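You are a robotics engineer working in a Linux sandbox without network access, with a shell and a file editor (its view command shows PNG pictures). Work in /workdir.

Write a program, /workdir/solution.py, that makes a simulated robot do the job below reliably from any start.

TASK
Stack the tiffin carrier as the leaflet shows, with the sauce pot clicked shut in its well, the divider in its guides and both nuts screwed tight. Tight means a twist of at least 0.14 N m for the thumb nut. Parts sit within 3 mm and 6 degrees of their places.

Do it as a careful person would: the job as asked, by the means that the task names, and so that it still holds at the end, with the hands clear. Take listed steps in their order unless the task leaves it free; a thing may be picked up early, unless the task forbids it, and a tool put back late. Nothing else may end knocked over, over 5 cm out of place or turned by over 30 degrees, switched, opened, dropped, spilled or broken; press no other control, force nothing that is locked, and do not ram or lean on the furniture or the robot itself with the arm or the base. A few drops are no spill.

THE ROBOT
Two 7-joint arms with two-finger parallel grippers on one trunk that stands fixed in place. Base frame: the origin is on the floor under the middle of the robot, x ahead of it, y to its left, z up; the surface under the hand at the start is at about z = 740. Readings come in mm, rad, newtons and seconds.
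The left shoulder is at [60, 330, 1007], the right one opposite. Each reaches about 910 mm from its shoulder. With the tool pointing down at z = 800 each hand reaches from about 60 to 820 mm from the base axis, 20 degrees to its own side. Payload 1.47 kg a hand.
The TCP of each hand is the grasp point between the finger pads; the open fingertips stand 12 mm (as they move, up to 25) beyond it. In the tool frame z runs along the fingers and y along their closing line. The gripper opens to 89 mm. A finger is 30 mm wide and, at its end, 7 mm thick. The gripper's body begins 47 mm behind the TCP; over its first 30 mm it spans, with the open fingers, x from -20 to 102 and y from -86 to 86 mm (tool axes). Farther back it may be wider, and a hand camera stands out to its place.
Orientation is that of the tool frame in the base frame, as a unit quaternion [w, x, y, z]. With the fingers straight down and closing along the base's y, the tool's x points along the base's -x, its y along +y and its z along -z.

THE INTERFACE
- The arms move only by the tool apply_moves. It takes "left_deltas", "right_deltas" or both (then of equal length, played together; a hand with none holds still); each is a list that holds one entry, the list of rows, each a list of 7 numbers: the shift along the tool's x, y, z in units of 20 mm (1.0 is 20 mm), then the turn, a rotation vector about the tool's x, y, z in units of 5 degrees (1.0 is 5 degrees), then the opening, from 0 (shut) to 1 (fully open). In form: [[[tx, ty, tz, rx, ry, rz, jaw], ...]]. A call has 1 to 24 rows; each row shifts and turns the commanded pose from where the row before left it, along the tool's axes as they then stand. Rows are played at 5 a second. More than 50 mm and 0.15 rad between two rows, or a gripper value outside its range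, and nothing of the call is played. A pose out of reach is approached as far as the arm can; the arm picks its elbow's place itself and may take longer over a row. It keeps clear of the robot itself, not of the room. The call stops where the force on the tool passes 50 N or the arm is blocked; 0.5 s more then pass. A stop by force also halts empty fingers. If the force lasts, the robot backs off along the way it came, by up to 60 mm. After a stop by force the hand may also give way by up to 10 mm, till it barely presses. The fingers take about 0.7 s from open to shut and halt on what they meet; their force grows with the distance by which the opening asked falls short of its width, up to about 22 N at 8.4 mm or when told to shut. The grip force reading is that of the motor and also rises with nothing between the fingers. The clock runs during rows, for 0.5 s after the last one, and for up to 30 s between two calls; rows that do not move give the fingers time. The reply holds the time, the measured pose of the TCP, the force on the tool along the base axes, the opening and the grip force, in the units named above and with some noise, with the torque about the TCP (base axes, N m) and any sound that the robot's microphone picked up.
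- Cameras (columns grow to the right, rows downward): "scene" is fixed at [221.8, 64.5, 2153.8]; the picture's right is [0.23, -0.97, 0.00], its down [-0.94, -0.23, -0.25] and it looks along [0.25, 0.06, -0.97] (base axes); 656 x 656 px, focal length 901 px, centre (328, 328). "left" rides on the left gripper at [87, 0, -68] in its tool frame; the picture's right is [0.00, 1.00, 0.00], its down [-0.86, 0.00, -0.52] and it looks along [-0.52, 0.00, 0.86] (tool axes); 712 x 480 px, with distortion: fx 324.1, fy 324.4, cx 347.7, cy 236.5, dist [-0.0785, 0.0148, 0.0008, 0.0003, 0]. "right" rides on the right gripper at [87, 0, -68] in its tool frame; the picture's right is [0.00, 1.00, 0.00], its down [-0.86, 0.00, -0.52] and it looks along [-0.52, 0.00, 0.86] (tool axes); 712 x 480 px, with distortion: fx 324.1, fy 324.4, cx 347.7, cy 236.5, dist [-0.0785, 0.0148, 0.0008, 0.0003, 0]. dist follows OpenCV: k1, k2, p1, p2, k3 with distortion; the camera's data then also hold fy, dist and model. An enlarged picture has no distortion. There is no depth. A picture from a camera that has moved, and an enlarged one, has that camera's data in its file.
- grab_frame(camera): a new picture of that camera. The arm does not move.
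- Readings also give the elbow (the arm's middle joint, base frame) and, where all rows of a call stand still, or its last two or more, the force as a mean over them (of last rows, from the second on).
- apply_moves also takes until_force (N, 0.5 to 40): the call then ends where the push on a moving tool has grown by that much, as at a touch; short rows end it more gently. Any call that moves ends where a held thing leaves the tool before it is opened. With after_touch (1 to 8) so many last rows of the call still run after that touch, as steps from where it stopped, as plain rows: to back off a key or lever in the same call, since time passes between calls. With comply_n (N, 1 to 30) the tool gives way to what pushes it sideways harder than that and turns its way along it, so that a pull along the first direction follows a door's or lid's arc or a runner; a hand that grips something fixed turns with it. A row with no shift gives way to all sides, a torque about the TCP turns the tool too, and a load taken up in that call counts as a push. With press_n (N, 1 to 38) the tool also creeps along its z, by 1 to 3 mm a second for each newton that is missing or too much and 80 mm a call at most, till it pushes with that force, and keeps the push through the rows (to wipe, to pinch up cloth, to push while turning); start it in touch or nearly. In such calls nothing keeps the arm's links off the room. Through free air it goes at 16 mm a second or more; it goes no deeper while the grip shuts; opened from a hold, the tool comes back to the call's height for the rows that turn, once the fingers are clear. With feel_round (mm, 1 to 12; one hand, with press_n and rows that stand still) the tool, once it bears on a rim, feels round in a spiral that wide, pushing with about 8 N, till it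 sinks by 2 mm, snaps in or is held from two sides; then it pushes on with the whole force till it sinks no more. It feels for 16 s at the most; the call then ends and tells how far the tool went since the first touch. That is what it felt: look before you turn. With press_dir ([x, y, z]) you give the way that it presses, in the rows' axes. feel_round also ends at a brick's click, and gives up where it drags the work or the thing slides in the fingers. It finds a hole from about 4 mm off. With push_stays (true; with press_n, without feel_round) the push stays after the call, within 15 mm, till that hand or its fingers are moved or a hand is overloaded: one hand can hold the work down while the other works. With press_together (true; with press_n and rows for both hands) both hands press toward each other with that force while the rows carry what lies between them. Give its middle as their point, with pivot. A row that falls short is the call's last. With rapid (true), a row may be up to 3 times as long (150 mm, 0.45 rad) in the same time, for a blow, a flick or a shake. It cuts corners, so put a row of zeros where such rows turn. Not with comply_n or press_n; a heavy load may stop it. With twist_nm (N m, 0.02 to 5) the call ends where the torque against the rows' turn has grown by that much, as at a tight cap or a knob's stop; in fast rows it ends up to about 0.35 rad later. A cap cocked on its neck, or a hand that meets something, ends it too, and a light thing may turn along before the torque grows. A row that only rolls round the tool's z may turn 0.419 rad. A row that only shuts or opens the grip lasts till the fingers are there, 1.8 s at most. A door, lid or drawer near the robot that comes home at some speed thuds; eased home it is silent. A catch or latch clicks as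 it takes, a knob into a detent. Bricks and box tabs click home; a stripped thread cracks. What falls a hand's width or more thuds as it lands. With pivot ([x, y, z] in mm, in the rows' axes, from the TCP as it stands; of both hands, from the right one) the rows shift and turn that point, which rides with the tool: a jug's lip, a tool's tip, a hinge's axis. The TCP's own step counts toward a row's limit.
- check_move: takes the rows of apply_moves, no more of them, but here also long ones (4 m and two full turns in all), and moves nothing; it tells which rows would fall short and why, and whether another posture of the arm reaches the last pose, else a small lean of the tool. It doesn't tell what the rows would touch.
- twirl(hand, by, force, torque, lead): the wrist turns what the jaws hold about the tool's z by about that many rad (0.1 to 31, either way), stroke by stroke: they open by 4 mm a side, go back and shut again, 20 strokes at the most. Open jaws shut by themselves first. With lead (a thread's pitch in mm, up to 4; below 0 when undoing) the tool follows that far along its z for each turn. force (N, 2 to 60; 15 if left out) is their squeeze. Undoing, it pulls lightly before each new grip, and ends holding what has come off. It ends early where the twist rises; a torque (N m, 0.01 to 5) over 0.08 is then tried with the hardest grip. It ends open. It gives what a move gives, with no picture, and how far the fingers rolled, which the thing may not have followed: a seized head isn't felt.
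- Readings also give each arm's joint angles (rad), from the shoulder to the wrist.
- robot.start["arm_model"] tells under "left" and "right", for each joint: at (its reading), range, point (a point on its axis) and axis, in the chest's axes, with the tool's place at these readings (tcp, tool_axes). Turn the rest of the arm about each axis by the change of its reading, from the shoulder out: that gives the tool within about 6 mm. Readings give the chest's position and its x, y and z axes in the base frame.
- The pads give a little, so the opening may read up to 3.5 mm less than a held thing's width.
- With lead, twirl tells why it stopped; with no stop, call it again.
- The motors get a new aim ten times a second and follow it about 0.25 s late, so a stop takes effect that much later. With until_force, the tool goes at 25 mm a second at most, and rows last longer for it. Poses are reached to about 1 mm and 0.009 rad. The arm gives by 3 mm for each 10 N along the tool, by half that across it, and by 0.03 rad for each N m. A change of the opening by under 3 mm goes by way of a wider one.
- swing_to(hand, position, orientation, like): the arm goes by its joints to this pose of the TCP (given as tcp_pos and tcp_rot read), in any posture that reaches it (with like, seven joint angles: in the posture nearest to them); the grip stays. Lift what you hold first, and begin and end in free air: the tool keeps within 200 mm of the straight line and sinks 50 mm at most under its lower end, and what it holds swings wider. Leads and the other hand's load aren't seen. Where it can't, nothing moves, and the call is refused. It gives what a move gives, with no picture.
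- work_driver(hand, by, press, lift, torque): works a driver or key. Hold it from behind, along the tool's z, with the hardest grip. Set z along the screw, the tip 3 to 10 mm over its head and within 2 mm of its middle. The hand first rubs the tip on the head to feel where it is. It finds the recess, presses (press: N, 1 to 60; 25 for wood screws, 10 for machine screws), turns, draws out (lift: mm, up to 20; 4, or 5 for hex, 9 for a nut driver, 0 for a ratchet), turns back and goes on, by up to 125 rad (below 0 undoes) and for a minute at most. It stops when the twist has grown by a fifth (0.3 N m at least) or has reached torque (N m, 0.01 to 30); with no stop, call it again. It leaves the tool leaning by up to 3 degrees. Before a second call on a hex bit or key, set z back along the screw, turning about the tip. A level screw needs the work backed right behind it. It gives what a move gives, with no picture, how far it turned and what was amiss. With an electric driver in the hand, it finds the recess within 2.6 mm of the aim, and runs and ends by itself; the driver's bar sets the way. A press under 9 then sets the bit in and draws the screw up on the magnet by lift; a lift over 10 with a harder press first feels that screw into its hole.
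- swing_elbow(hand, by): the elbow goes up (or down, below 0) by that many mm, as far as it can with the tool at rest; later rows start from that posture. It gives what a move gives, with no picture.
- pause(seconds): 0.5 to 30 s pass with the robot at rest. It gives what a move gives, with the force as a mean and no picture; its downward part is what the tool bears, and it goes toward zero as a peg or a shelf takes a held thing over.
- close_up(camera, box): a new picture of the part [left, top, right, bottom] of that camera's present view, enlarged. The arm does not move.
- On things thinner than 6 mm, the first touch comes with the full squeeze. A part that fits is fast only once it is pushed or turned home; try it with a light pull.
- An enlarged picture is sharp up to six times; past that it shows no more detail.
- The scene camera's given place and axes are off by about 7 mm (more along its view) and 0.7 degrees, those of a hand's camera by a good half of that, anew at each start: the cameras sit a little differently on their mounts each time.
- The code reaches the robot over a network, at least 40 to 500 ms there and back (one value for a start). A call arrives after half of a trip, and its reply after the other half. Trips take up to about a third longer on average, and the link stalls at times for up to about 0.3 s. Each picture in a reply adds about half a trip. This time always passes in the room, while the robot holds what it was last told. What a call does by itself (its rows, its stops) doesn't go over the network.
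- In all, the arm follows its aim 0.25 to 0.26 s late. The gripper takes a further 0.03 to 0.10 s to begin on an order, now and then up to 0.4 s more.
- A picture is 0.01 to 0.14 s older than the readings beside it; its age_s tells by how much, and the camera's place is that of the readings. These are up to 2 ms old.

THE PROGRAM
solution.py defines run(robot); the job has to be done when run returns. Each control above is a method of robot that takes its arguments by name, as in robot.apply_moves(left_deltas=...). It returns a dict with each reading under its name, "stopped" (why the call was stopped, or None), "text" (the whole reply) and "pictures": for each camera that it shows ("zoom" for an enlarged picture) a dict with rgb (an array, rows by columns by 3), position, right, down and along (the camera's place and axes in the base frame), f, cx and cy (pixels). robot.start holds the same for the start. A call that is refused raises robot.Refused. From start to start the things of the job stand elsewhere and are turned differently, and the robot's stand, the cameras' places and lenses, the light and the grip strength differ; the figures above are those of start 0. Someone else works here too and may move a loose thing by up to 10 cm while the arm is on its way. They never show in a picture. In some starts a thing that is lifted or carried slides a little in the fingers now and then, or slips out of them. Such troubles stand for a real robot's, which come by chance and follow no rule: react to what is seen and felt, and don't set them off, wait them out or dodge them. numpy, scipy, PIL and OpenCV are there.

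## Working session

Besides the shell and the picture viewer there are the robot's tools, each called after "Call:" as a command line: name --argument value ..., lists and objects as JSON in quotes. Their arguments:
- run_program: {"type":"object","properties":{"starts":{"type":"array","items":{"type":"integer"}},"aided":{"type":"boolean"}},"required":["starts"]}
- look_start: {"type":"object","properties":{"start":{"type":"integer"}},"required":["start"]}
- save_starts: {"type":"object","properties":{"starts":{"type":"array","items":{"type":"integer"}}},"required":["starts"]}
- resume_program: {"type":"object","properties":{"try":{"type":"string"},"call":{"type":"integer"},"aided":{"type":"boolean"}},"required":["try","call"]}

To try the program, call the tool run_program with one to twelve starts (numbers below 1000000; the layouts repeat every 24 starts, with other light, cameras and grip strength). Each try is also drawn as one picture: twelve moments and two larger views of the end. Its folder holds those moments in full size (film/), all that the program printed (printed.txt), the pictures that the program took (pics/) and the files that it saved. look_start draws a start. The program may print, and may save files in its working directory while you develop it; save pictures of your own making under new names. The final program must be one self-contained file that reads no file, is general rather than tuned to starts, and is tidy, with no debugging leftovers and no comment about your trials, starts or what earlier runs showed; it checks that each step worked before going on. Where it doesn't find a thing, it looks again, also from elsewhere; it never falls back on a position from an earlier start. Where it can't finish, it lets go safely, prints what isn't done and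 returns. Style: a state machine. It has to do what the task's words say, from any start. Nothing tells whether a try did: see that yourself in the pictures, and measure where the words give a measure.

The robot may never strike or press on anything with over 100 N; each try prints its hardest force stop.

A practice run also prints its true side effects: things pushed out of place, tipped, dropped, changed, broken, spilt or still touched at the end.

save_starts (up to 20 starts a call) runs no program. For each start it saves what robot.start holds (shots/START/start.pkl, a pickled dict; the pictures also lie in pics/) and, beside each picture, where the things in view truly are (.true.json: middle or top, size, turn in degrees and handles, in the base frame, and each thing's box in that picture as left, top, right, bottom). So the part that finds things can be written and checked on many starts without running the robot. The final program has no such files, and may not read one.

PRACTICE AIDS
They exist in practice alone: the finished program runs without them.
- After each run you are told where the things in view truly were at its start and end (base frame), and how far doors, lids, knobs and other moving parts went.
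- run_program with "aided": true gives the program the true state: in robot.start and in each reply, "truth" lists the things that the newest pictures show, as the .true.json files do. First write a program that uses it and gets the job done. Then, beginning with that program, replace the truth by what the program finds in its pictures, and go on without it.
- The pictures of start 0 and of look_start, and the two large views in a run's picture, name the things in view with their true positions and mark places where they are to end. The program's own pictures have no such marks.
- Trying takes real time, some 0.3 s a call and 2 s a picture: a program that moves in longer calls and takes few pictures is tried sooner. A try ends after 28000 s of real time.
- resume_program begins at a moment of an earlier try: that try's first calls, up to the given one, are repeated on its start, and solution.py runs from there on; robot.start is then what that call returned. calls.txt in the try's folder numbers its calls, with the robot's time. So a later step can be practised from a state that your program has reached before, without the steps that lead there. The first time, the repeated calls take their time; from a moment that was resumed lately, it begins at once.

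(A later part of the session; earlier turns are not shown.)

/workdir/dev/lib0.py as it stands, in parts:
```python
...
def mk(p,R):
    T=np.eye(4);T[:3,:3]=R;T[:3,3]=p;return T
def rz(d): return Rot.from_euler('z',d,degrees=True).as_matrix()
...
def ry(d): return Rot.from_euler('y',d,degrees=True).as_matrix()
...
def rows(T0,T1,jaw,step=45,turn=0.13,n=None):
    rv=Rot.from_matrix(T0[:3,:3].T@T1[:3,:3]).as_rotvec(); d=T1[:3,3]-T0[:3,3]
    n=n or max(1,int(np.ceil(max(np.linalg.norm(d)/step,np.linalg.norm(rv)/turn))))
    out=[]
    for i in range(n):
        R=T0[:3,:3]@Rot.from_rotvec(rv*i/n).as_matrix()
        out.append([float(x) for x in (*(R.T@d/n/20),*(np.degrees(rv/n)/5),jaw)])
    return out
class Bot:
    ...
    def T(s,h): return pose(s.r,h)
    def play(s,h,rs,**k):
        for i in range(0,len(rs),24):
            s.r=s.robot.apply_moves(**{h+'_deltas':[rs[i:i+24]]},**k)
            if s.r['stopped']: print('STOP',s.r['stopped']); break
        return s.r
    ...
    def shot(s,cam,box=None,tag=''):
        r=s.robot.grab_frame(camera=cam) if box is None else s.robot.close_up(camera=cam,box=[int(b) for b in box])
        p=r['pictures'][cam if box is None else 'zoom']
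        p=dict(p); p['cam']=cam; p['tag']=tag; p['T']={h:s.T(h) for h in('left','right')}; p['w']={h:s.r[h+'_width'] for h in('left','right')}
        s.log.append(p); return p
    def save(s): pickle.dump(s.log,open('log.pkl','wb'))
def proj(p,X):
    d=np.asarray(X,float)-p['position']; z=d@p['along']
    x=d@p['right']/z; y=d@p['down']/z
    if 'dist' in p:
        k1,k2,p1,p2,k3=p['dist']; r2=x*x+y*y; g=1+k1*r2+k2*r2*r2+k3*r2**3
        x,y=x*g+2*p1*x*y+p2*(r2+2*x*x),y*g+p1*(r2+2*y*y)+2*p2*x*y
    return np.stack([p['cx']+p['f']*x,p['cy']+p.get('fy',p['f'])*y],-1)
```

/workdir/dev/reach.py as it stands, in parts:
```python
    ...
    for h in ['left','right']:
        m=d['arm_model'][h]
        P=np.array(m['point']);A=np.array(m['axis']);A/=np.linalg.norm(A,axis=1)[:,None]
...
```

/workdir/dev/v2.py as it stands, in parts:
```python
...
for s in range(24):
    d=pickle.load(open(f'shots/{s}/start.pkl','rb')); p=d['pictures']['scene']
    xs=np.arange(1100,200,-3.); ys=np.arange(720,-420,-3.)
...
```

View /tmp/m.png

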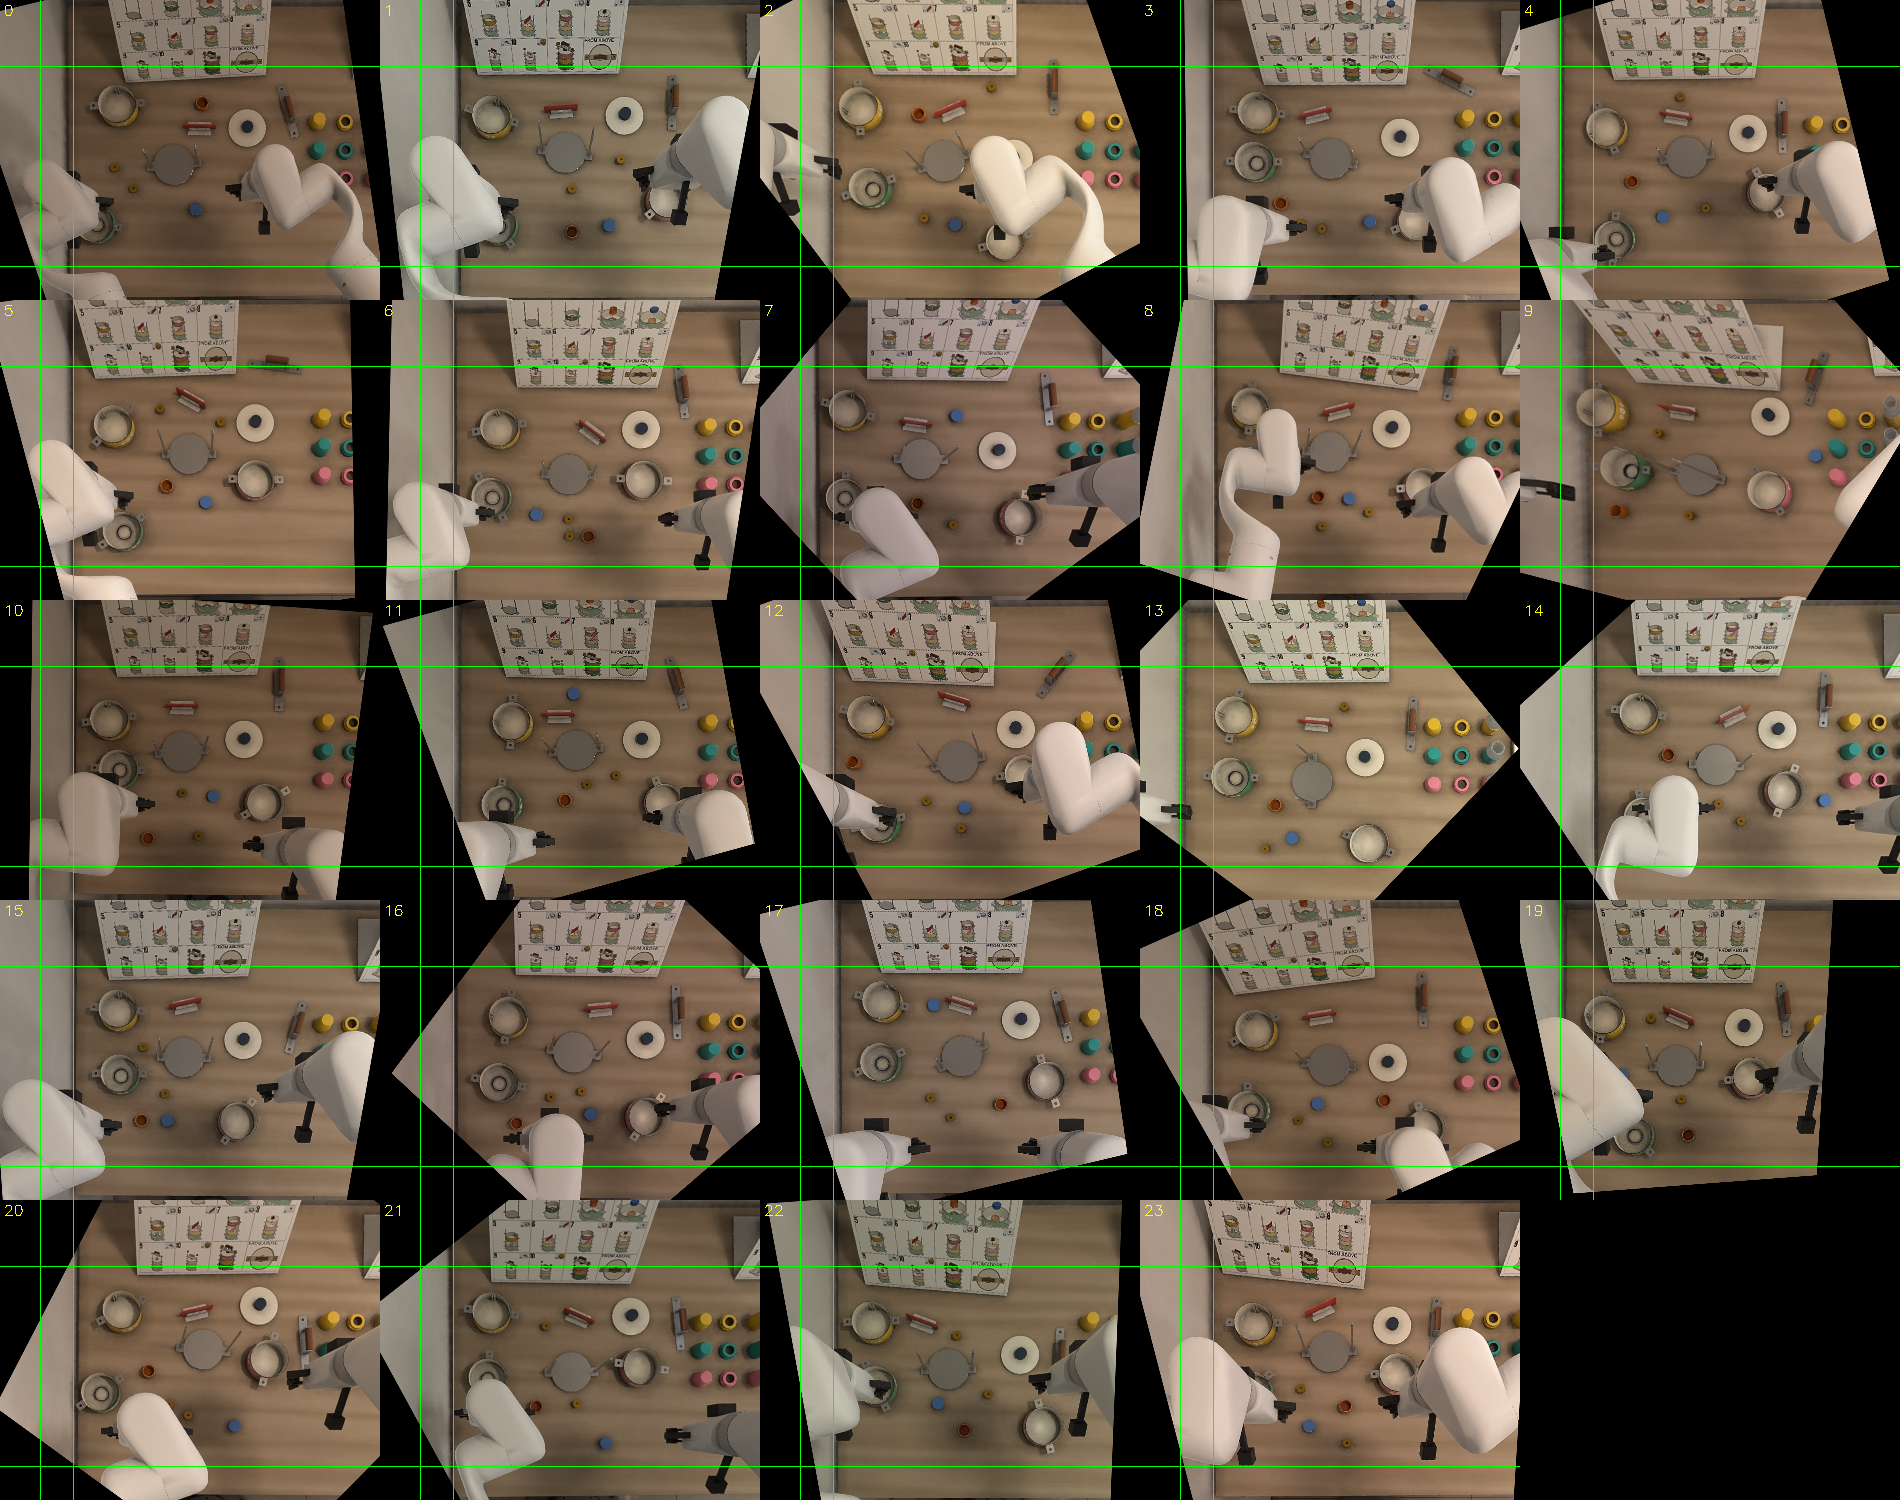

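```bash
cd /workdir; cat >> dev/lib0.py <<'E'
SH={'left':np.array([60,330,1007.]),'right':np.array([60,-330,1007.])}
def posture(h,T):
    z=T[:3,2]; base=T[:3,3]-247*z; f=base-SH[h]; f[2]=-50; f/=np.linalg.norm(f)
    for _ in range(12):
        n=f-(f@z)*z; n/=np.linalg.norm(n); W=base-76*n; d=W-SH[h]; L=np.linalg.norm(d); e=d/L
        up=np.array([0,0,1.])-e[2]*e; up/=np.linalg.norm(up); Lc=min(L,648.7)
        a=(297.7**2-351.2**2+Lc**2)/(2*Lc); E=SH[h]+a*e+np.sqrt(max(297.7**2-a*a,0))*up
        g=(W-E)/np.linalg.norm(W-E); gu=up-(up@g)*g; gu/=np.linalg.norm(gu)
        f=np.cos(0.2225)*g-np.sin(0.2225)*gu
    return L,np.arctan2(np.cross(n,T[:3,0])@z,n@T[:3,0]),E
def head(phi,tilt=0,az=0):
    """camera side points to heading phi; fingertips lean by tilt toward azimuth az"""
    return rz(az)@ry(-tilt)@rz(-az)@rz(phi)@np.diag([1.,-1,-1])
def fly(b,h,p,R,jaw=None,settle=1,**k):
    T0=b.T(h); T1=mk(p,R)
    if jaw is not None: b.jaw[h]=jaw
    z0,z1=T0[:3,2],R[:,2]; c=np.cross(z0,z1); s=np.linalg.norm(c); sw=c/max(s,1e-9)*np.arctan2(s,z0@z1)
    M=(Rot.from_rotvec(sw).as_matrix()@T0[:3,:3]).T@R; tw=np.arctan2(M[1,0],M[0,0])
    q7=b.r[h+'_joint angles'][6]*(1 if h=='right' else -1); L,roll,E=posture(h,T1)
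    tw+=2*np.pi*np.round((roll-q7-tw)/(2*np.pi))
    d=T1[:3,3]-T0[:3,3]; n=max(1,int(np.ceil(max(np.linalg.norm(d)/45,np.hypot(np.linalg.norm(sw),tw)/0.14))))
    Ts=[mk(T0[:3,3]+d*i/n,Rot.from_rotvec(sw*i/n).as_matrix()@T0[:3,:3]@rz(np.degrees(tw)*i/n)) for i in range(n+1)]
    rs=[rows(a,c,b.jaw[h],n=1)[0] for a,c in zip(Ts,Ts[1:])]+[[0,0,0,0,0,0,b.jaw[h]]]*settle
    b.play(h,rs,**k); T=b.T(h)
    print('fly',h,np.round(p,1),'L',round(L),'roll',round(roll,2),'err',np.round(T[:3,3]-T1[:3,3],1),np.round(np.degrees(Rot.from_matrix(T[:3,:3]@R.T).as_rotvec()),2),'q',np.round(b.r[h+'_joint angles'],2),'E',np.round(b.r[h+'_elbow']),np.round(E),'t',b.r['t'])
def camnom(T):
    R=T[:3,:3]; return dict(position=T[:3,3]+R@[87,0,-68],right=R@[0,1,0],down=R@[-0.857,0,-0.5155],along=R@[-0.5155,0,0.857],f=324.1,cx=347.7,cy=236.5)
def look(b,h,X,rad,tag=''):
    c=camnom(b.T(h)); u=proj(c,X); d=(np.array(X)-c['position'])@c['along']; r=max(rad*324/d,40)
    return b.shot(h,[max(u[0]-r*1.48,0),max(u[1]-r,0),min(u[0]+r*1.48,712),min(u[1]+r,480)],tag)
E
cat dev/lib0.py > solution.py; cat >> solution.py <<'E'
def run(robot):
    b=Bot(robot); h='left'
    fly(b,'right',[330,-450,1050],head(120))
    def views(tag,X,rad,vs,h='left'):
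        X=np.array(X,float)
        for phi,dz,off,tilt,az in vs:
            R=head(phi,tilt,az); p=X+np.array([0,0,dz])+R[:,0]*off; p[:2]-=R[:2,2]*dz
            fly(b,h,p,R); look(b,h,X,rad,tag)
    fly(b,h,[450,300,1050],head(-150))
    views('green',[427,404,775],95,[(-170,150,0,0,0),(-100,150,0,0,0),(-20,150,0,0,0),(0,150,60,0,0)])
    fly(b,h,[520,250,1020],head(-100))
    views('frame',[605,175,830],130,[(-100,170,0,0,0),(-175,170,0,0,0),(-175,170,0,20,0),(-20,150,0,0,0),(80,170,0,0,0),(130,170,0,15,-40)])
    views('yellow',[774,336,775],95,[(130,200,0,15,0),(160,170,0,25,0),(-160,200,0,15,0),(-100,170,0,20,0)])
    fly(b,h,[560,300,1000],head(-150))
    views('nut',[534,293,750],25,[(-150,60,0,0,0),(-100,60,30,0,0),(-170,50,10,35,0)])
    fly(b,h,[480,200,1000],head(-150))
    views('stopper',[471,110,750],30,[(-170,60,0,0,0),(-100,60,30,0,0),(-170,50,10,35,0)])
    fly(b,h,[400,250,1050],head(-150))
    h='right'
    views('pink',[547,-111,775],95,[(170,150,0,0,0),(90,150,0,0,0),(10,150,40,0,0),(-90,150,0,0,0)],h)
    views('lid',[715,-46,755],70,[(-100,130,0,10,20),(-150,130,0,30,20),(130,130,0,10,20)],h)
    views('handle',[766,-169,760],100,[(100,130,0,15,10),(170,130,0,30,10),(-80,130,0,15,10)],h)
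    fly(b,h,[400,-400,1050],head(-100))
    h='left'
    fly(b,h,[600,150,1000],head(-150))
    fly(b,h,[640,40,1000],head(-150))
    views('divider',[715,97,770],65,[(-130,210,0,15,-20),(-90,210,0,15,-20)])
    views('pot',[785,88,755],35,[(-130,220,0,25,-20),(-90,220,0,25,-20)])
    b.save()
E
```

```text
(no output)
```

Call:
run_program --starts '[0]'

```text
start 0: the program ran to its end; ended at 157 s after 82 calls; force stops 0; side effects: none; picture: runs/005_start0/film.png
truly, at the start (base frame, mm): tiffin frame middle [605.0, 175.0, 832.0], turned -86.0 degrees; green tiffin tin middle [427.0, 404.0, 762.0], turned -100.0 degrees; yellow tiffin tin middle [774.0, 336.0, 762.0], turned -87.0 degrees; pink tiffin tin middle [547.0, -111.0, 762.0], turned -106.0 degrees; divider middle [715.0, 97.0, 761.0], turned -91.0 degrees; sauce pot middle [785.0, 88.0, 752.0], turned -12.0 degrees; tiffin lid middle [715.0, -46.0, 752.0], turned -97.0 degrees; tiffin handle middle [766.0, -169.0, 761.0], turned 16.0 degrees; sauce pot stopper middle [471.0, 110.0, 747.0], turned 154.0 degrees; thumb nut middle [534.0, 293.0, 748.0], turned -172.0 degrees; thumb nut middle [596.0, 349.0, 748.0], turned -76.0 degrees; pink hood middle [560.0, -255.0, 763.0], turned -90.0 degrees; teal hood middle [645.0, -255.0, 763.0], turned -90.0 degrees; divider holder middle [715.0, 97.0, 748.0], turned -91.0 degrees; pink collar middle [560.0, -340.0, 749.0], turned -90.0 degrees; yellow hood middle [730.0, -255.0, 763.0], turned -90.0 degrees
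truly, at the end (base frame, mm): tiffin frame middle [607.0, 188.0, 832.0], turned -92.0 degrees; green tiffin tin middle [427.0, 404.0, 762.0], turned -100.0 degrees; yellow tiffin tin middle [774.0, 336.0, 762.0], turned -87.0 degrees; pink tiffin tin middle [547.0, -111.0, 762.0], turned -106.0 degrees; divider middle [715.0, 97.0, 761.0], turned -91.0 degrees; sauce pot middle [785.0, 88.0, 752.0], turned -12.0 degrees; tiffin lid middle [715.0, -46.0, 752.0], turned -97.0 degrees; tiffin handle middle [766.0, -169.0, 761.0], turned 16.0 degrees; sauce pot stopper middle [471.0, 110.0, 747.0], turned 154.0 degrees; thumb nut middle [534.0, 293.0, 748.0], turned -172.0 degrees; thumb nut middle [596.0, 349.0, 748.0], turned -76.0 degrees; divider holder middle [715.0, 97.0, 748.0], turned -91.0 degrees; leaflet middle [959.0, 112.0, 873.0], turned -87.0 degrees; pink baby bottle middle [560.0, -425.0, 796.0], turned -90.0 degrees; pink collar middle [560.0, -340.0, 749.0], turned -90.0 degrees; pink hood middle [560.0, -255.0, 763.0], turned -90.0 degrees
0.  -0.1  0.7] [-0.16  0.16  0.16] q [ 1.    0.31 -0.64  1.84  0.2   1.06  1.85] E [ 158. -239. 1274.] [ 172. -279. 1278.] t 112.7
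fly right [693.8 -53.7 885. ] L 584 roll 2.17 err [ 0.2 -1.3 -3.1] [-0.09  0.06  0.14] q [ 0.77  0.79 -0.54  1.3   0.44  0.99  1.93] E [ 252. -184. 1185.] [ 272. -237. 1194.] t 114.8
fly right [653.9 -68.2 885. ] L 464 roll -3.14 err [0.2 1.5 2.6] [ 0.2  -0.21 -0.31] q [ 0.01  0.46  0.41  1.92 -0.6   0.31 -2.79] E [ 232. -310. 1249.] [ 212. -263. 1254.] t 124.5
fly right [693.8 -53.7 885. ] L 584 roll -1.85 err [-1.  -0.3  0. ] [-0.04 -0.17  0.1 ] q [ 0.25  0.72  0.24  1.31 -0.21  0.95 -1.74] E [ 283. -262. 1193.] [ 272. -237. 1194.] t 127.9
fly right [ 732.9 -174.8  890. ] L 563 roll -1.5 err [ 1.5 -1.1  0.8] [-0.19  0.47 -0.2 ] q [ 0.16  0.65  0.09  1.42 -0.1   0.82 -1.46] E [ 277. -292. 1207.] [ 271. -280. 1211.] t 129.9
fly right [ 702.  -180.3  890. ] L 474 roll -2.65 err [-0.5  1.1 -0.9] [ 0.09 -0.24  0.03] q [-0.05  0.46  0.29  1.9  -0.43  0.3  -2.41] E [ 236. -324. 1249.] [ 227. -291. 1251.] t 132.9
fly right [ 732.9 -174.8  890. ] L 563 roll 1.64 err [-0.7  0.1 -0.6] [0.22 0.09 0.09] q [ 0.61  0.7  -0.52  1.44  0.42  0.84  1.39] E [ 259. -224. 1199.] [ 271. -280. 1211.] t 141.2
fly right [ 400 -400 1050] L 397 roll 1.54 err [ 0.  -2.  -0.7] [-0.01 -0.16  0.18] q [ 0.63 -0.59 -0.64  2.22 -0.35  1.42  1.87] E [ -25. -433. 1272.] [ -18. -314. 1294.] t 144.6
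fly left [ 600  150 1000] L 549 roll 2.3 err [-0.1  0.6  0.3] [-0.03  0.11  0.02] q [ 0.81  0.38 -0.61  1.52  0.22  1.31 -2.44] E [ 185.  241. 1262.] [ 195.  285. 1268.] t 146.5
fly left [ 640   40 1000] L 621 roll 2.15 err [ 1.2  1.  -0.1] [-0.03  0.11  0.02] q [ 0.74  0.74 -0.53  0.97  0.35  1.52 -2.31] E [ 248.  197. 1196.] [ 260.  230. 1203.] t 148.2
fly left [663.9 115.6 980. ] L 539 roll 1.93 err [-1.9 -0.7 -0.1] [ 0.01 -0.2  -0.01] q [ 0.87  0.45 -0.64  1.59  0.34  0.94 -2.13] E [ 192.  226. 1256.] [ 209.  277. 1260.] t 149.9
fly left [663.9 115.6 980. ] L 539 roll 1.23 err [ 1.6 -0.9 -1.1] [-0.07 -0.21  0.  ] q [ 0.95  0.5  -0.77  1.57  0.44  0.97 -1.49] E [ 190.  212. 1248.] [ 209.  277. 1260.] t 152.1
fly left [697.6 119.8 975. ] L 523 roll 1.97 err [-1.1  1.2  0.1] [-0.06  0.22 -0.15] q [ 0.84  0.46 -0.62  1.66  0.43  0.7  -2.22] E [ 194.  225. 1252.] [ 211.  281. 1259.] t 154.5
fly left [697.6 119.8 975. ] L 523 roll 1.27 err [ 0.8 -0.7  0.3] [ 0.02 -0.19  0.18] q [ 0.94  0.51 -0.76  1.64  0.54  0.72 -1.58] E [ 192.  210. 1245.] [ 211.  281. 1259.] t 156.7
```

```bash
cd /workdir; grep -i -E "stop" runs/005_start0/printed.txt; cat > dev/v3.py <<'E'
import sys; sys.path.insert(0,'dev')
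from lib0 import *; import cv2
L=pickle.load(open('runs/005_start0/log.pkl','rb'))
for i,p in enumerate(L):
    T=p['T'][p['cam']]; R=T[:3,:3]
    if i%4==0: print(i,p['tag'],p['rgb'].shape,round(p['f']),np.round(R.T@(p['position']-T[:3,3]),2),np.round(R.T@p['along'],4),np.round(R.T@p['right'],4),p['age_s'])
def sheet(idx,name,cols=3):
    ims=[]
    for i in idx:
        im=np.zeros((480,712,3),np.uint8); a=L[i]['rgb']; im[:a.shape[0],:a.shape[1]]=a[:480,:712]
        im=np.clip(255*(im/255.)**0.7,0,255).astype(np.uint8); cv2.putText(im,str(i),(5,20),0,0.7,(255,255,0)); ims.append(im)
    cv2.imwrite(name,np.vstack([np.hstack(ims[i:i+cols]) for i in range(0,len(ims),cols)])[...,::-1])
sheet([0,2,4,6,7,10,12,16,19],'/tmp/m.png')
sheet([20,22,25,27,28,32],'/tmp/m2.png')
E
python3 dev/v3.py
```

```text
STOP stopped in row 20 (left hand): the arm was blocked (forearm on something outside); the commanded pose is now the measured one
STOP stopped in row 8 (left hand): the arm was blocked (forearm on something outside); the commanded pose is now the measured one
STOP stopped in row 6 (left hand): the arm was blocked; the commanded pose is now the measured one
STOP stopped in row 4 (left hand): the arm was blocked (forearm on something outside); the commanded pose is now the measured one
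0 green (481, 712, 3) 553 [ 87.06  -0.47 -68.24] [-5.169e-01  6.000e-04  8.561e-01] [ 3.e-04  1.e+00 -5.e-04] 0.023
4 frame (481, 712, 3) 422 [ 8.699e+01  7.000e-02 -6.830e+01] [-5.175e-01  5.000e-04  8.557e-01] [ 0.e+00  1.e+00 -7.e-04] 0.037
8 frame (481, 712, 3) 426 [ 86.16  -0.23 -68.3 ] [-0.5171 -0.0012  0.8559] [-9.0000e-04  1.0001e+00  1.0000e-03] 0.036
12 yellow (481, 712, 3) 682 [ 86.37   0.79 -67.94] [-0.5191 -0.0013  0.8547] [-1.8e-03  1.0e+00  3.0e-04] 0.024
16 nut (481, 712, 3) 1475 [ 8.679e+01 -8.000e-02 -6.810e+01] [-0.5158  0.0014  0.8568] [-9.0e-04  1.0e+00 -2.2e-03] 0.031
20 pink (481, 712, 3) 553 [ 86.25  -1.49 -67.68] [-0.5154  0.0013  0.857 ] [ 1.3e-03  1.0e+00 -8.0e-04] 0.028
24 lid (481, 712, 3) 712 [ 87.76   0.45 -67.54] [-0.5171  0.0011  0.8559] [ 2.e-04  1.e+00 -1.e-03] 0.043
28 handle (481, 712, 3) 503 [ 86.9   -1.32 -68.12] [-5.140e-01  7.000e-04  8.577e-01] [-5.e-04  1.e+00 -1.e-03] 0.026
32 pot (481, 712, 3) 1900 [ 8.716e+01  4.000e-02 -6.802e+01] [-0.5177  0.0028  0.8556] [ 0.0023  1.     -0.0017] 0.049
```

View /tmp/m.png

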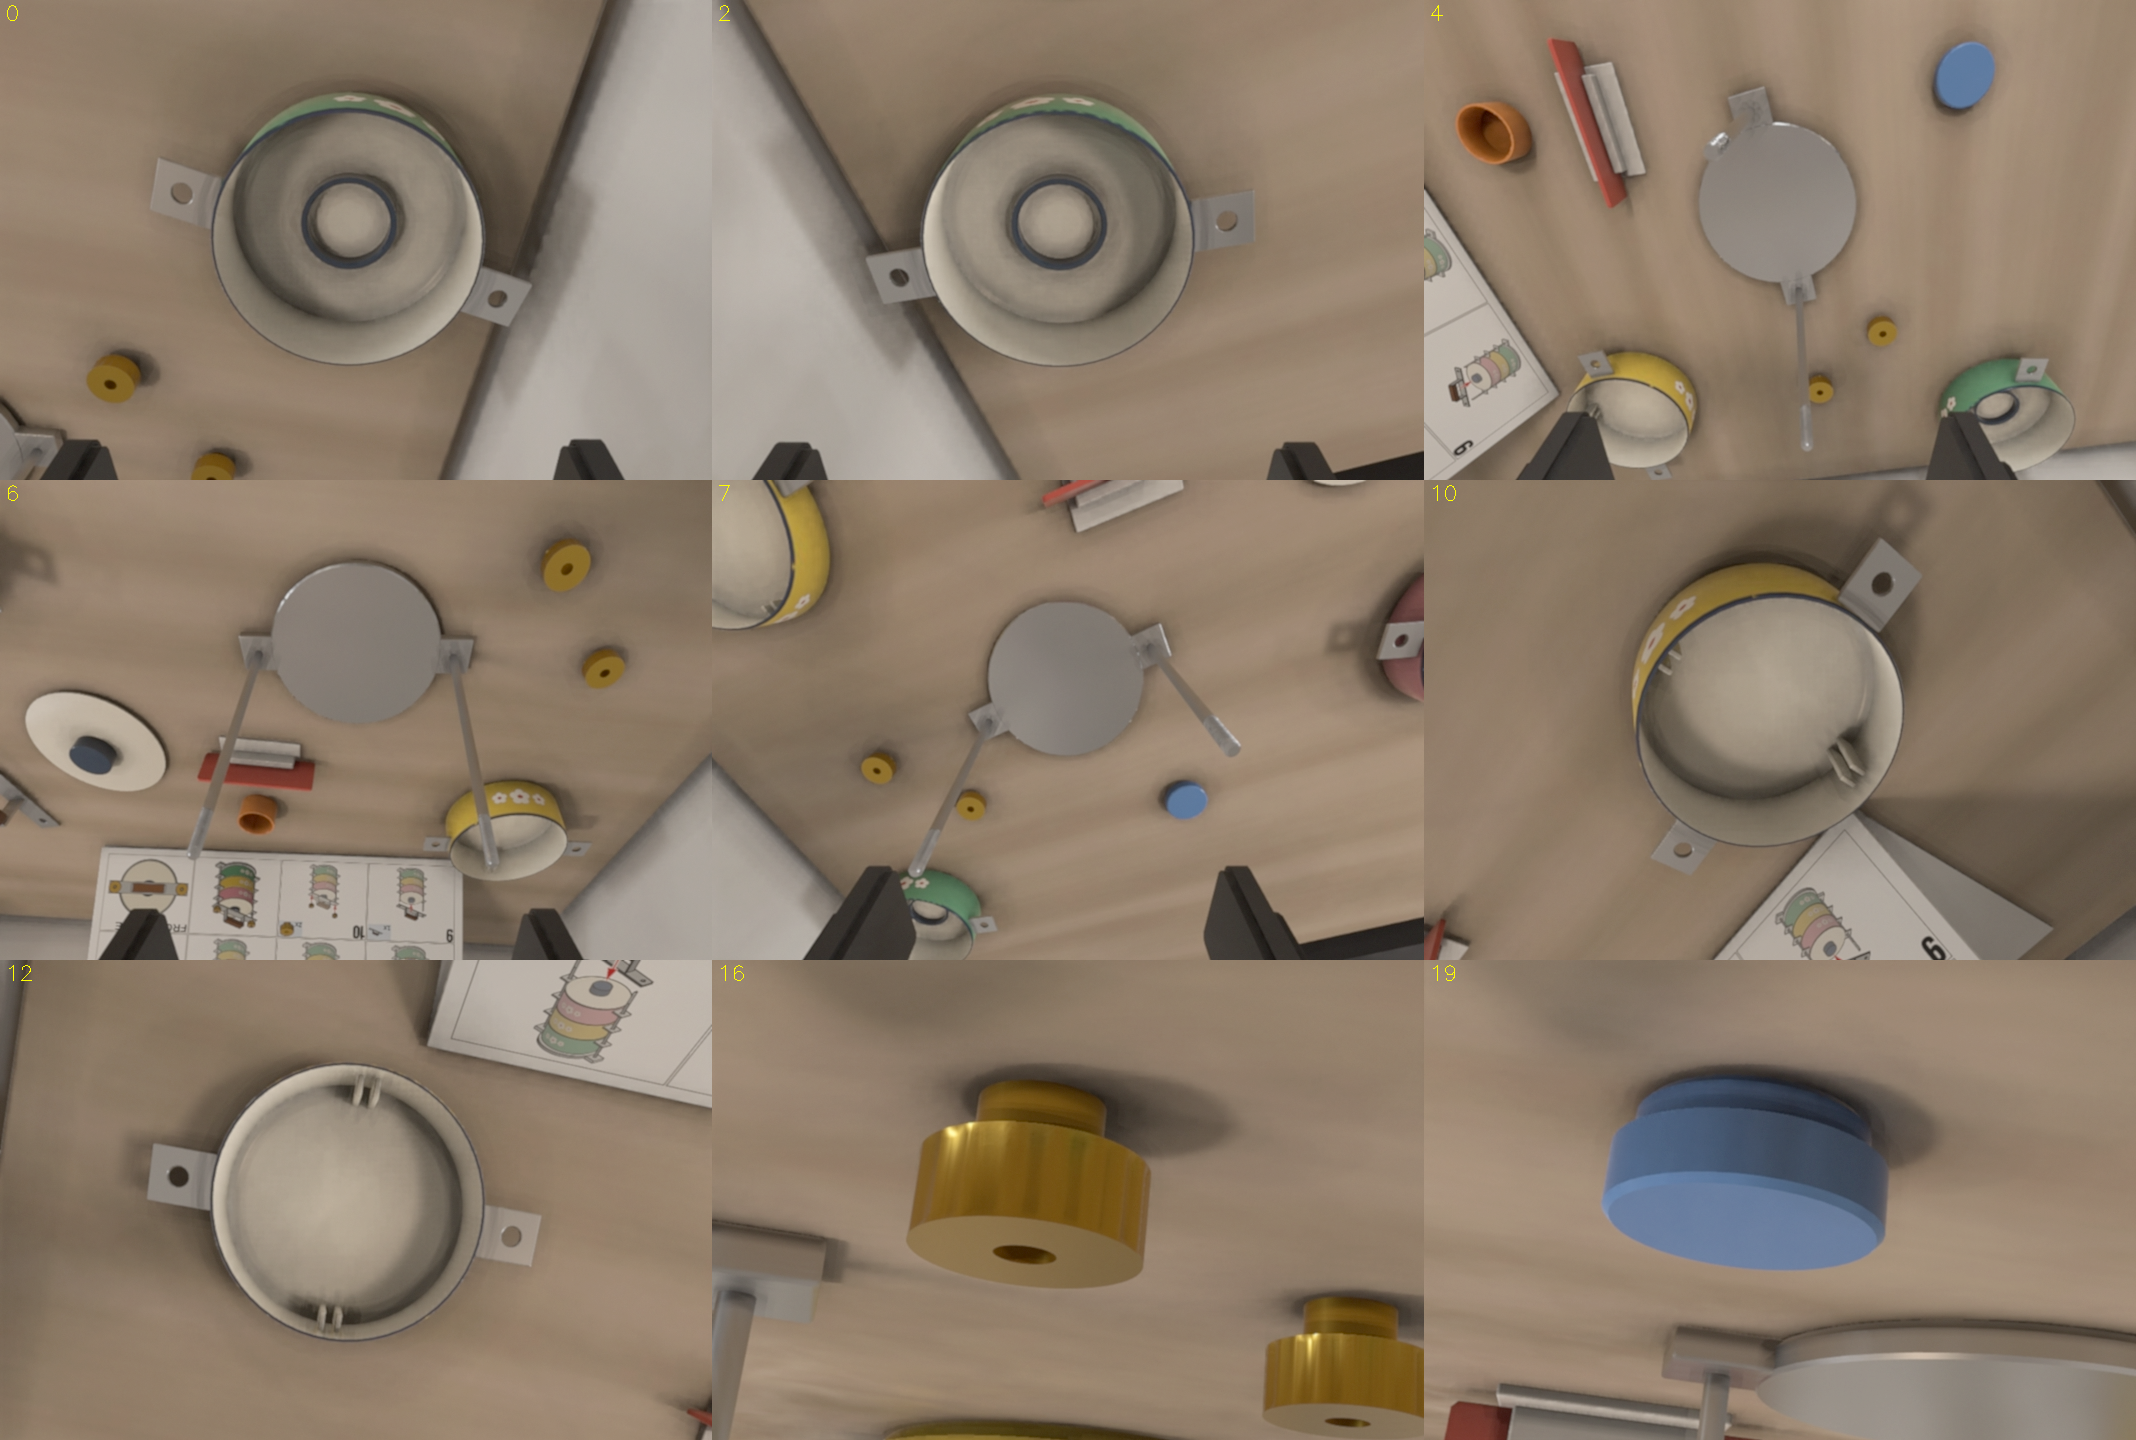

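View /tmp/m2.png

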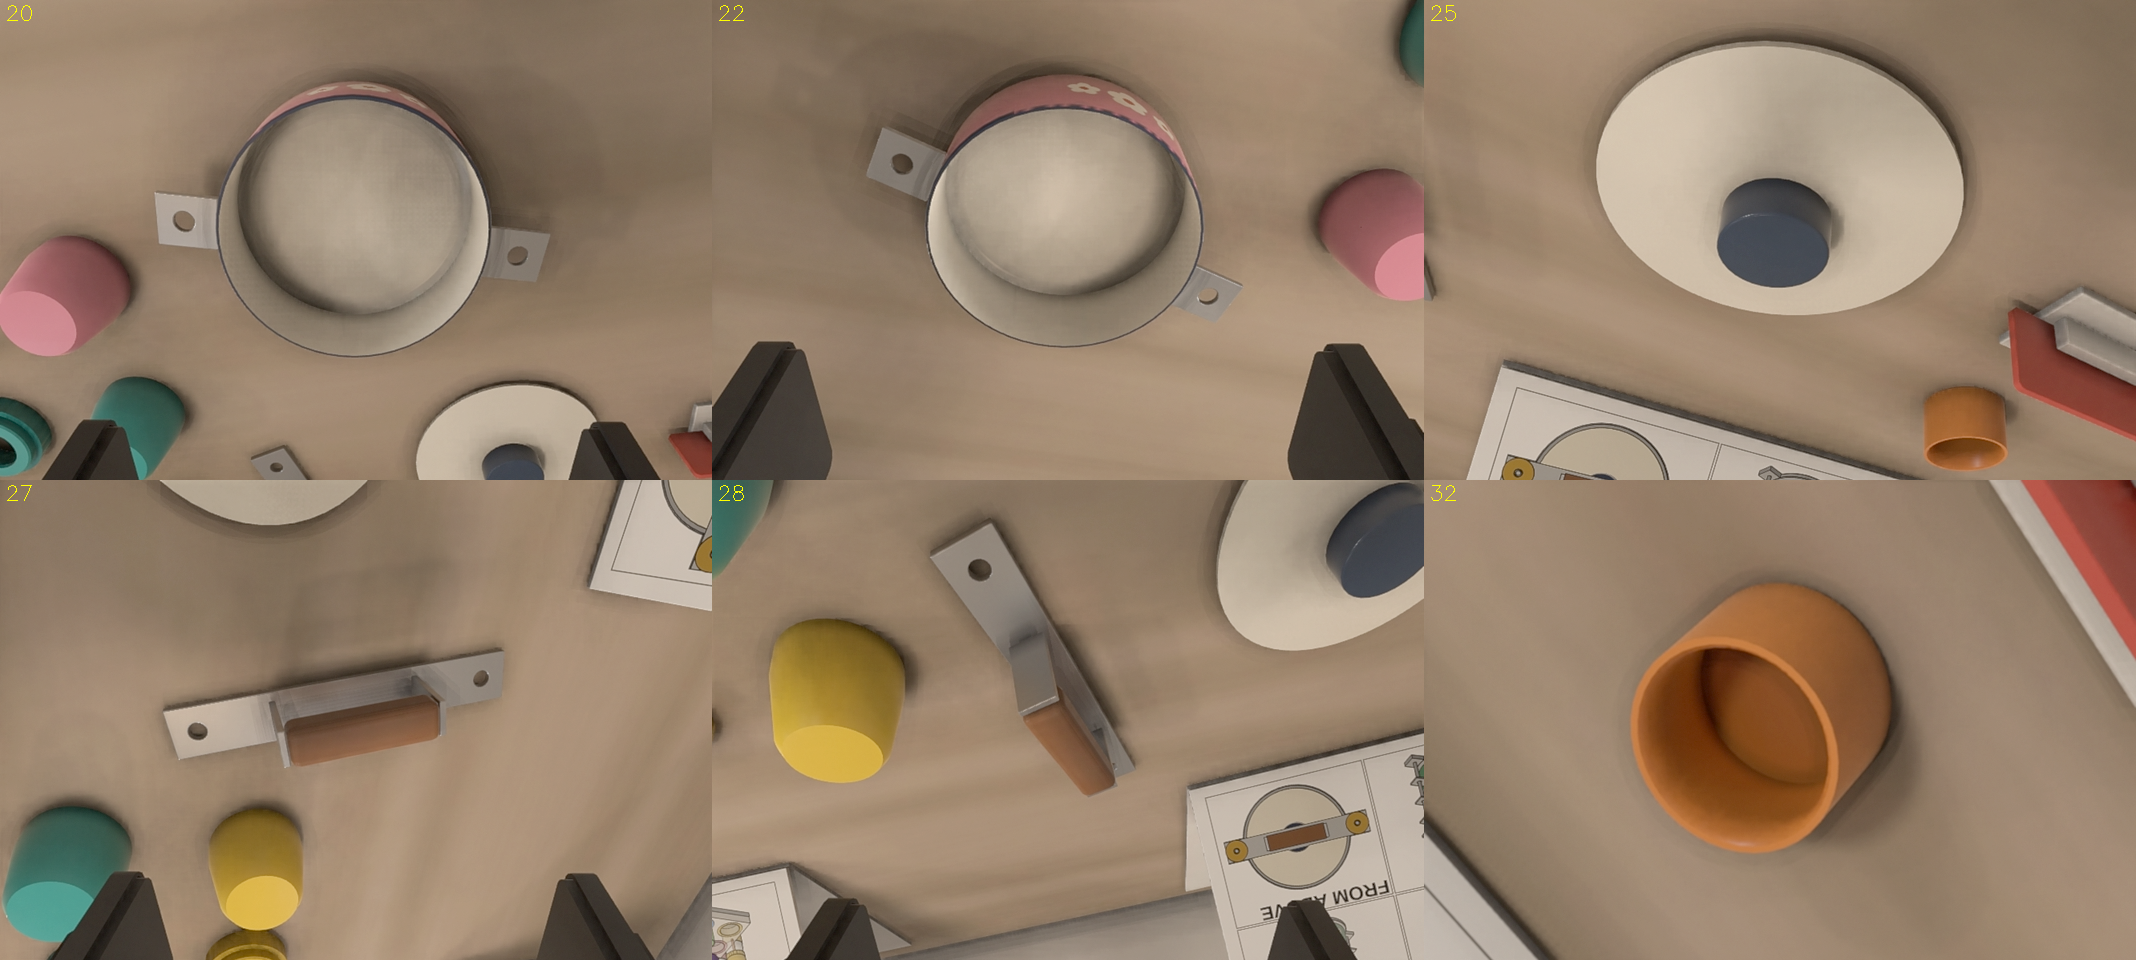

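```bash
cd /workdir; head -34 runs/005_start0/printed.txt | cut -c1-210 | sed 's/  */ /g'
```

```text
fly right [ 330 -450 1050] L 364 roll -2.51 err [-0.6 0.4 0. ] [ 0.06 0.1 -0. ] q [ 0.06 -0.68 -0.34 2.36 -0.22 1.44 -2.28] E [ -88. -356. 1266.] [ -60. -277. 1274.] t 2.9
fly left [ 450 300 1050] L 428 roll 2.54 err [ 0.1 0.3 -2. ] [ 0.03 -0.11 0.02] q [-0.01 -0.3 0.07 2.12 0.02 1.32 -2.56] E [ 24. 326. 1302.] [ 24. 333. 1303.] t 12.9
fly left [427. 404. 925.] L 341 roll -3.12 err [-0.5 -0.1 -1.7] [-0.13 0.22 -0.02] q [-1.05 -0.39 0.8 2.44 0.33 1.01 2.85] E [ 52. 246. 1291.] [ 33. 325. 1303.] t 23.1
fly left [427. 404. 925.] L 341 roll 1.94 err [-0.6 0.2 -1.3] [ 0.15 -0.18 0.02] q [-0.26 -0.27 0.06 2.46 0.02 0.95 -1.96] E [ 37. 319. 1302.] [ 33. 325. 1303.] t 32.5
fly left [427. 404. 925.] L 341 roll 0.55 err [ 0.8 -0.4 -0.4] [ 0. 0. -0.15] q [-0.46 -0.27 0.25 2.44 0.08 0.96 -0.61] E [ 39. 304. 1304.] [ 33. 325. 1303.] t 35.7
fly left [487. 404. 925.] L 394 roll 0.17 err [-1.2 0.2 -0.6] [ 0. -0.11 0.11] q [-0.48 -0.08 0.3 2.25 0.03 0.96 -0.19] E [ 90. 327. 1304.] [ 91. 335. 1303.] t 37.5
fly left [ 520 250 1020] L 469 roll 1.57 err [ 2.6 -0.3 0.5] [0. 0. 0.02] q [-0.23 -0.03 0.39 1.92 0.01 1.25 -1.58] E [ 103. 320. 1302.] [ 101. 323. 1302.] t 41.3
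fly left [ 605. 175. 1000.] L 546 roll 1.47 err [-2.3 0. -1.2] [0. 0. 0.18] q [-0.14 0.34 0.51 1.56 -0.17 1.29 -1.35] E [ 203. 326. 1267.] [ 195. 292. 1270.] t 42.8
fly left [ 605. 175. 1000.] L 546 roll 2.78 err [ 1.2 -0.2 1.7] [-0.11 -0.12 -0.07] q [-0.28 0.39 0.69 1.53 -0.25 1.31 -2.62] E [ 212. 339. 1264.] [ 195. 292. 1270.] t 46.0
fly left [ 546.9 175. 1000. ] L 412 roll 2.6 err [-1.6 1.9 -0.3] [0.17 0.06 0.04] q [-0.39 -0.15 0.71 2.18 -0.02 0.74 -2.71] E [ 70. 294. 1303.] [ 80. 323. 1304.] t 47.8
fly left [605. 175. 980.] L 538 roll 0.07 err [ 0.7 -2.2 -0.9] [-0.21 0.15 -0.17] q [-0.2 0.38 0.58 1.58 -0.21 1.25 0.06] E [ 210. 333. 1264.] [ 196. 291. 1269.] t 53.0
fly left [ 605. 175. 1000.] L 546 roll -1.67 err [0.5 1.1 0.7] [0. 0. 0.02] q [ 0.01 0.33 0.31 1.54 -0.1 1.29 1.74] E [ 204. 311. 1271.] [ 195. 292. 1270.] t 56.8
fly left [ 571.3 203.3 1000. ] L 451 roll -2.38 err [-0.9 -0.8 -0.1] [ 0.24 -0.22 0.07] q [-0.03 0. 0.23 2.02 0.15 0.9 2.39] E [ 111. 319. 1301.] [ 113. 319. 1300.] t 59.4
fly left [722.2 336. 975. ] L 557 roll -2.26 err [ 0.8 -3.2 1.1] [-0.25 0.28 -0.16] q [-0.13 0.47 0.16 1.47 -0.08 0.95 2.31] E [ 237. 346. 1243.] [ 238. 332. 1246.] t 61.6
fly left [702.2 336. 945. ] L 487 roll -2.78 err [-0.6 2.7 -1.4] [ 0.08 -0.25 0.19] q [-0.07 0.32 0.06 1.86 -0.03 0.52 2.8 ] E [ 202. 337. 1269.] [ 203. 331. 1268.] t 63.6
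STOP stopped in row 20 (left hand): the arm was blocked (forearm on something outside); the commanded pose is now the measured one
fly left [722.2 336. 975. ] L 557 roll 2.8 err [-10.2 -6.4 -8.5] [-55.12 -0.85 165.67] q [-0.33 0.38 0.38 1.7 -0.22 0.71 0.39] E [ 214. 361. 1260.] [ 238. 332. 1246.] t 69.3
STOP stopped in row 8 (left hand): the arm was blocked (forearm on something outside); the commanded pose is now the measured one
fly left [715.9 336. 945. ] L 520 roll 1.76 err [ -3. -14. 20.7] [-24.17 -1.49 63.41] q [-0.36 0.39 0.44 1.7 -0.26 0.71 -0.39] E [ 213. 365. 1261.] [ 225. 332. 1255.] t 72.6
fly left [ 560 300 1000] L 488 roll 2.56 err [-0.2 0.6 1. ] [-0.22 -0.06 0.16] q [-0.64 0.11 0.73 1.84 -0.08 1.22 -2.5 ] E [ 134. 342. 1295.] [ 137. 325. 1295.] t 77.0
STOP stopped in row 6 (left hand): the arm was blocked; the commanded pose is now the measured one
fly left [534. 293. 810.] L 403 roll 2.54 err [ 1.2 -0.8 16.2] [ 0.44 0.12 -0.45] q [-0.61 0.3 0.71 2.18 -0.3 0.75 -2.33] E [ 182. 375. 1275.] [ 185. 320. 1277.] t 78.8
fly left [528.8 263.5 810. ] L 401 roll 1.6 err [-0.5 -1.1 0.4] [ 0.35 0.29 -0.3 ] q [-0.41 0.3 0.56 2.21 -0.26 0.7 -1.42] E [ 192. 356. 1275.] [ 183. 313. 1278.] t 81.4
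fly left [497.3 291.3 794.4] L 362 roll -0.45 err [-0.6 0.8 -0.9] [-0.29 -0.07 0.62] q [-0.39 0.19 0.38 2.43 -2.55 0.09 -0.46] E [ 164. 353. 1285.] [ 168. 312. 1284.] t 84.8
fly left [ 480 200 1000] L 436 roll 2.32 err [-1.7 0.4 2.1] [-0.25 0.05 -0.2 ] q [ 0.29 -0.13 0. 2.08 0. 1.19 -2.33] E [ 74. 321. 1302.] [ 76. 325. 1304.] t 88.5
fly left [471. 110. 810.] L 393 roll 2.48 err [ 3.3 -1.9 -1.6] [ 0.01 -0.11 -0.02] q [ 0.38 0.25 0.11 2.23 -0.04 0.66 -2.44] E [ 171. 278. 1278.] [ 165. 274. 1280.] t 90.4
fly left [465.8 80.5 810. ] L 403 roll 1.19 err [-2. 3. 0.1] [0.01 0.16 0.02] q [ 0.56 0.25 -0.01 2.22 0. 0.67 -1.2 ] E [ 168. 263. 1275.] [ 168. 264. 1277.] t 93.4
fly left [434.3 108.3 794.4] L 316 roll 0.73 err [0. 0. 0.8] [-0.11 -0.06 0.07] q [ 0.78 0.13 -0.24 2.53 -1.77 0.28 -0.72] E [ 132. 276. 1293.] [ 136. 285. 1291.] t 96.6
STOP stopped in row 4 (left hand): the arm was blocked (forearm on something outside); the commanded pose is now the measured one
fly left [ 400 250 1050] L 398 roll 2.39 err [ 21.7 -100.5 -162.3] [ 3.26 -21.98 -12.61] q [ 0.91 -0.29 -0.42 2.67 -0.68 0.5 -1.78] E [ 52. 374. 1300.] [ -16. 348. 1294.] t 99.2
fly right [ 547. -111. 925.] L 487 roll -2.54 err [-0.1 1.5 -1.4] [-0.12 -0.1 -0.1 ] q [ 0.49 0.25 -0.07 1.85 0.02 1.04 -2.55] E [ 170. -277. 1278.] [ 172. -279. 1278.] t 102.3
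fly right [ 547. -111. 925.] L 487 roll -1.15 err [-0.4 -0.4 0.6] [0. 0.16 0.32] q [ 0.59 0.25 -0.18 1.85 0.05 1.05 -1.19] E [ 168. -269. 1278.] [ 172. -279. 1278.] t 105.5
fly right [ 586.4 -104.1 925. ] L 524 roll 0.23 err [ 0.1 -0.3 0.3] [ 0.35 -0.08 -0.13] q [ 0.72 0.4 -0.37 1.67 0.16 1.1 0.12] E [ 192. -240. 1259.] [ 204. -268. 1260.] t 108.9
fly right [ 547. -111. 925.] L 487 roll 1.99 err [ 0. -0.1 0.7] [-0.16 0.16 0.16] q [ 1. 0.31 -0.64 1.84 0.2 1.06 1.85] E [ 158. -239. 1274.] [ 172. -279. 1278.] t 112.7
```

```bash
cd /workdir; cat >> dev/lib0.py <<'E'
def fk(m,q,chest=np.array([0,0,1007.])):
    P=np.array(m['point'])+chest;A=np.array(m['axis']);A/=np.linalg.norm(A,axis=1)[:,None]
    dq=np.array(q)-m['at'];Rr=np.eye(3);t=np.zeros(3);P0=[];A0=[]
    for i in range(7):
        P0.append(Rr@P[i]+t);A0.append(Rr@A[i])
        Ri=Rot.from_rotvec(A[i]*dq[i]).as_matrix()
        t=Rr@(P[i]-Ri@P[i])+t;Rr=Rr@Ri
    return np.array(P0),np.array(A0),mk(Rr@(m['tcp']+chest)+t,Rr@np.array(m['tool_axes']).T)
E
cat > dev/v4.py <<'E'
import sys; sys.path.insert(0,'dev')
from lib0 import *; import cv2
d=pickle.load(open('shots/0/start.pkl','rb')); m=d['arm_model']['left']
for q in ([-0.33,0.38,0.38,1.7,-0.22,0.71,0.39],[-0.36,0.39,0.44,1.7,-0.26,0.71,-0.39],[0.91,-0.29,-0.42,2.67,-0.68,0.5,-1.78],[-0.61,0.3,0.71,2.18,-0.3,0.75,-2.33],[-0.48,-0.08,0.3,2.25,0.03,0.96,-0.19],[-0.13,0.47,0.16,1.47,-0.08,0.95,2.31]):
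    P,A,T=fk(m,q); print('E',np.round(P[3]),'W',np.round(P[5]),'a4',np.round(A[3],2),'a5',np.round(A[4],2),'a6',np.round(A[5],2))
ims=[]
for s,h in ((1,'left'),(2,'right'),(8,'left')):
    d=pickle.load(open(f'shots/{s}/start.pkl','rb')); p=d['pictures']['scene']; P,A,T=fk(d['arm_model'][h],d[h+'_joint angles'])
    a=np.arange(-420,120,1.); c=np.arange(220,-220,-1.); f=-A[4] if h=='left' else A[4]
    X=P[5]+a[:,None,None]*f+c[None,:,None]*A[5]; uv=proj(p,X[::-1]).astype(np.float32)
    im=cv2.remap(p['rgb'],uv[...,0],uv[...,1],cv2.INTER_LINEAR)
    for v in range(-200,201,50): cv2.line(im,(220-v,0),(220-v,540),(0,200,0),1); cv2.putText(im,str(v),(220-v,12),0,0.35,(255,255,0))
    for v in range(-400,101,50): cv2.line(im,(0,120-v),(440,120-v),(0,200,0),1); cv2.putText(im,str(v),(0,120-v),0,0.35,(255,255,0))
    ims.append(im)
cv2.imwrite('/tmp/m.png',np.hstack(ims)[...,::-1])
E
python3 dev/v4.py
```

```text
E [ 212.  361. 1261.] W [ 551.  341. 1171.] a4 [ 0.02  0.99 -0.14] a5 [-0.88  0.09  0.46] a6 [0.13 0.99 0.06]
E [ 213.  364. 1260.] W [ 551.  332. 1170.] a4 [ 0.05  0.99 -0.16] a5 [-0.88  0.12  0.46] a6 [0.17 0.98 0.07]
E [  54.  373. 1301.] W [ 294.  213. 1102.] a4 [ 0.48  0.87 -0.12] a5 [-0.55  0.4   0.73] a6 [0.81 0.49 0.33]
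E [ 182.  373. 1275.] W [ 464.  312. 1076.] a4 [ 0.08  0.98 -0.19] a5 [-0.65  0.19  0.73] a6 [0.29 0.96 0.01]
E [  91.  329. 1303.] W [ 411.  390. 1173.] a4 [-0.18  0.98  0.02] a5 [-0.81 -0.16  0.57] a6 [-0.2   0.98 -0.  ]
E [ 239.  345. 1245.] W [ 586.  337. 1195.] a4 [ 0.01  1.   -0.07] a5 [-0.93  0.04  0.36] a6 [0.04 1.   0.  ]
```

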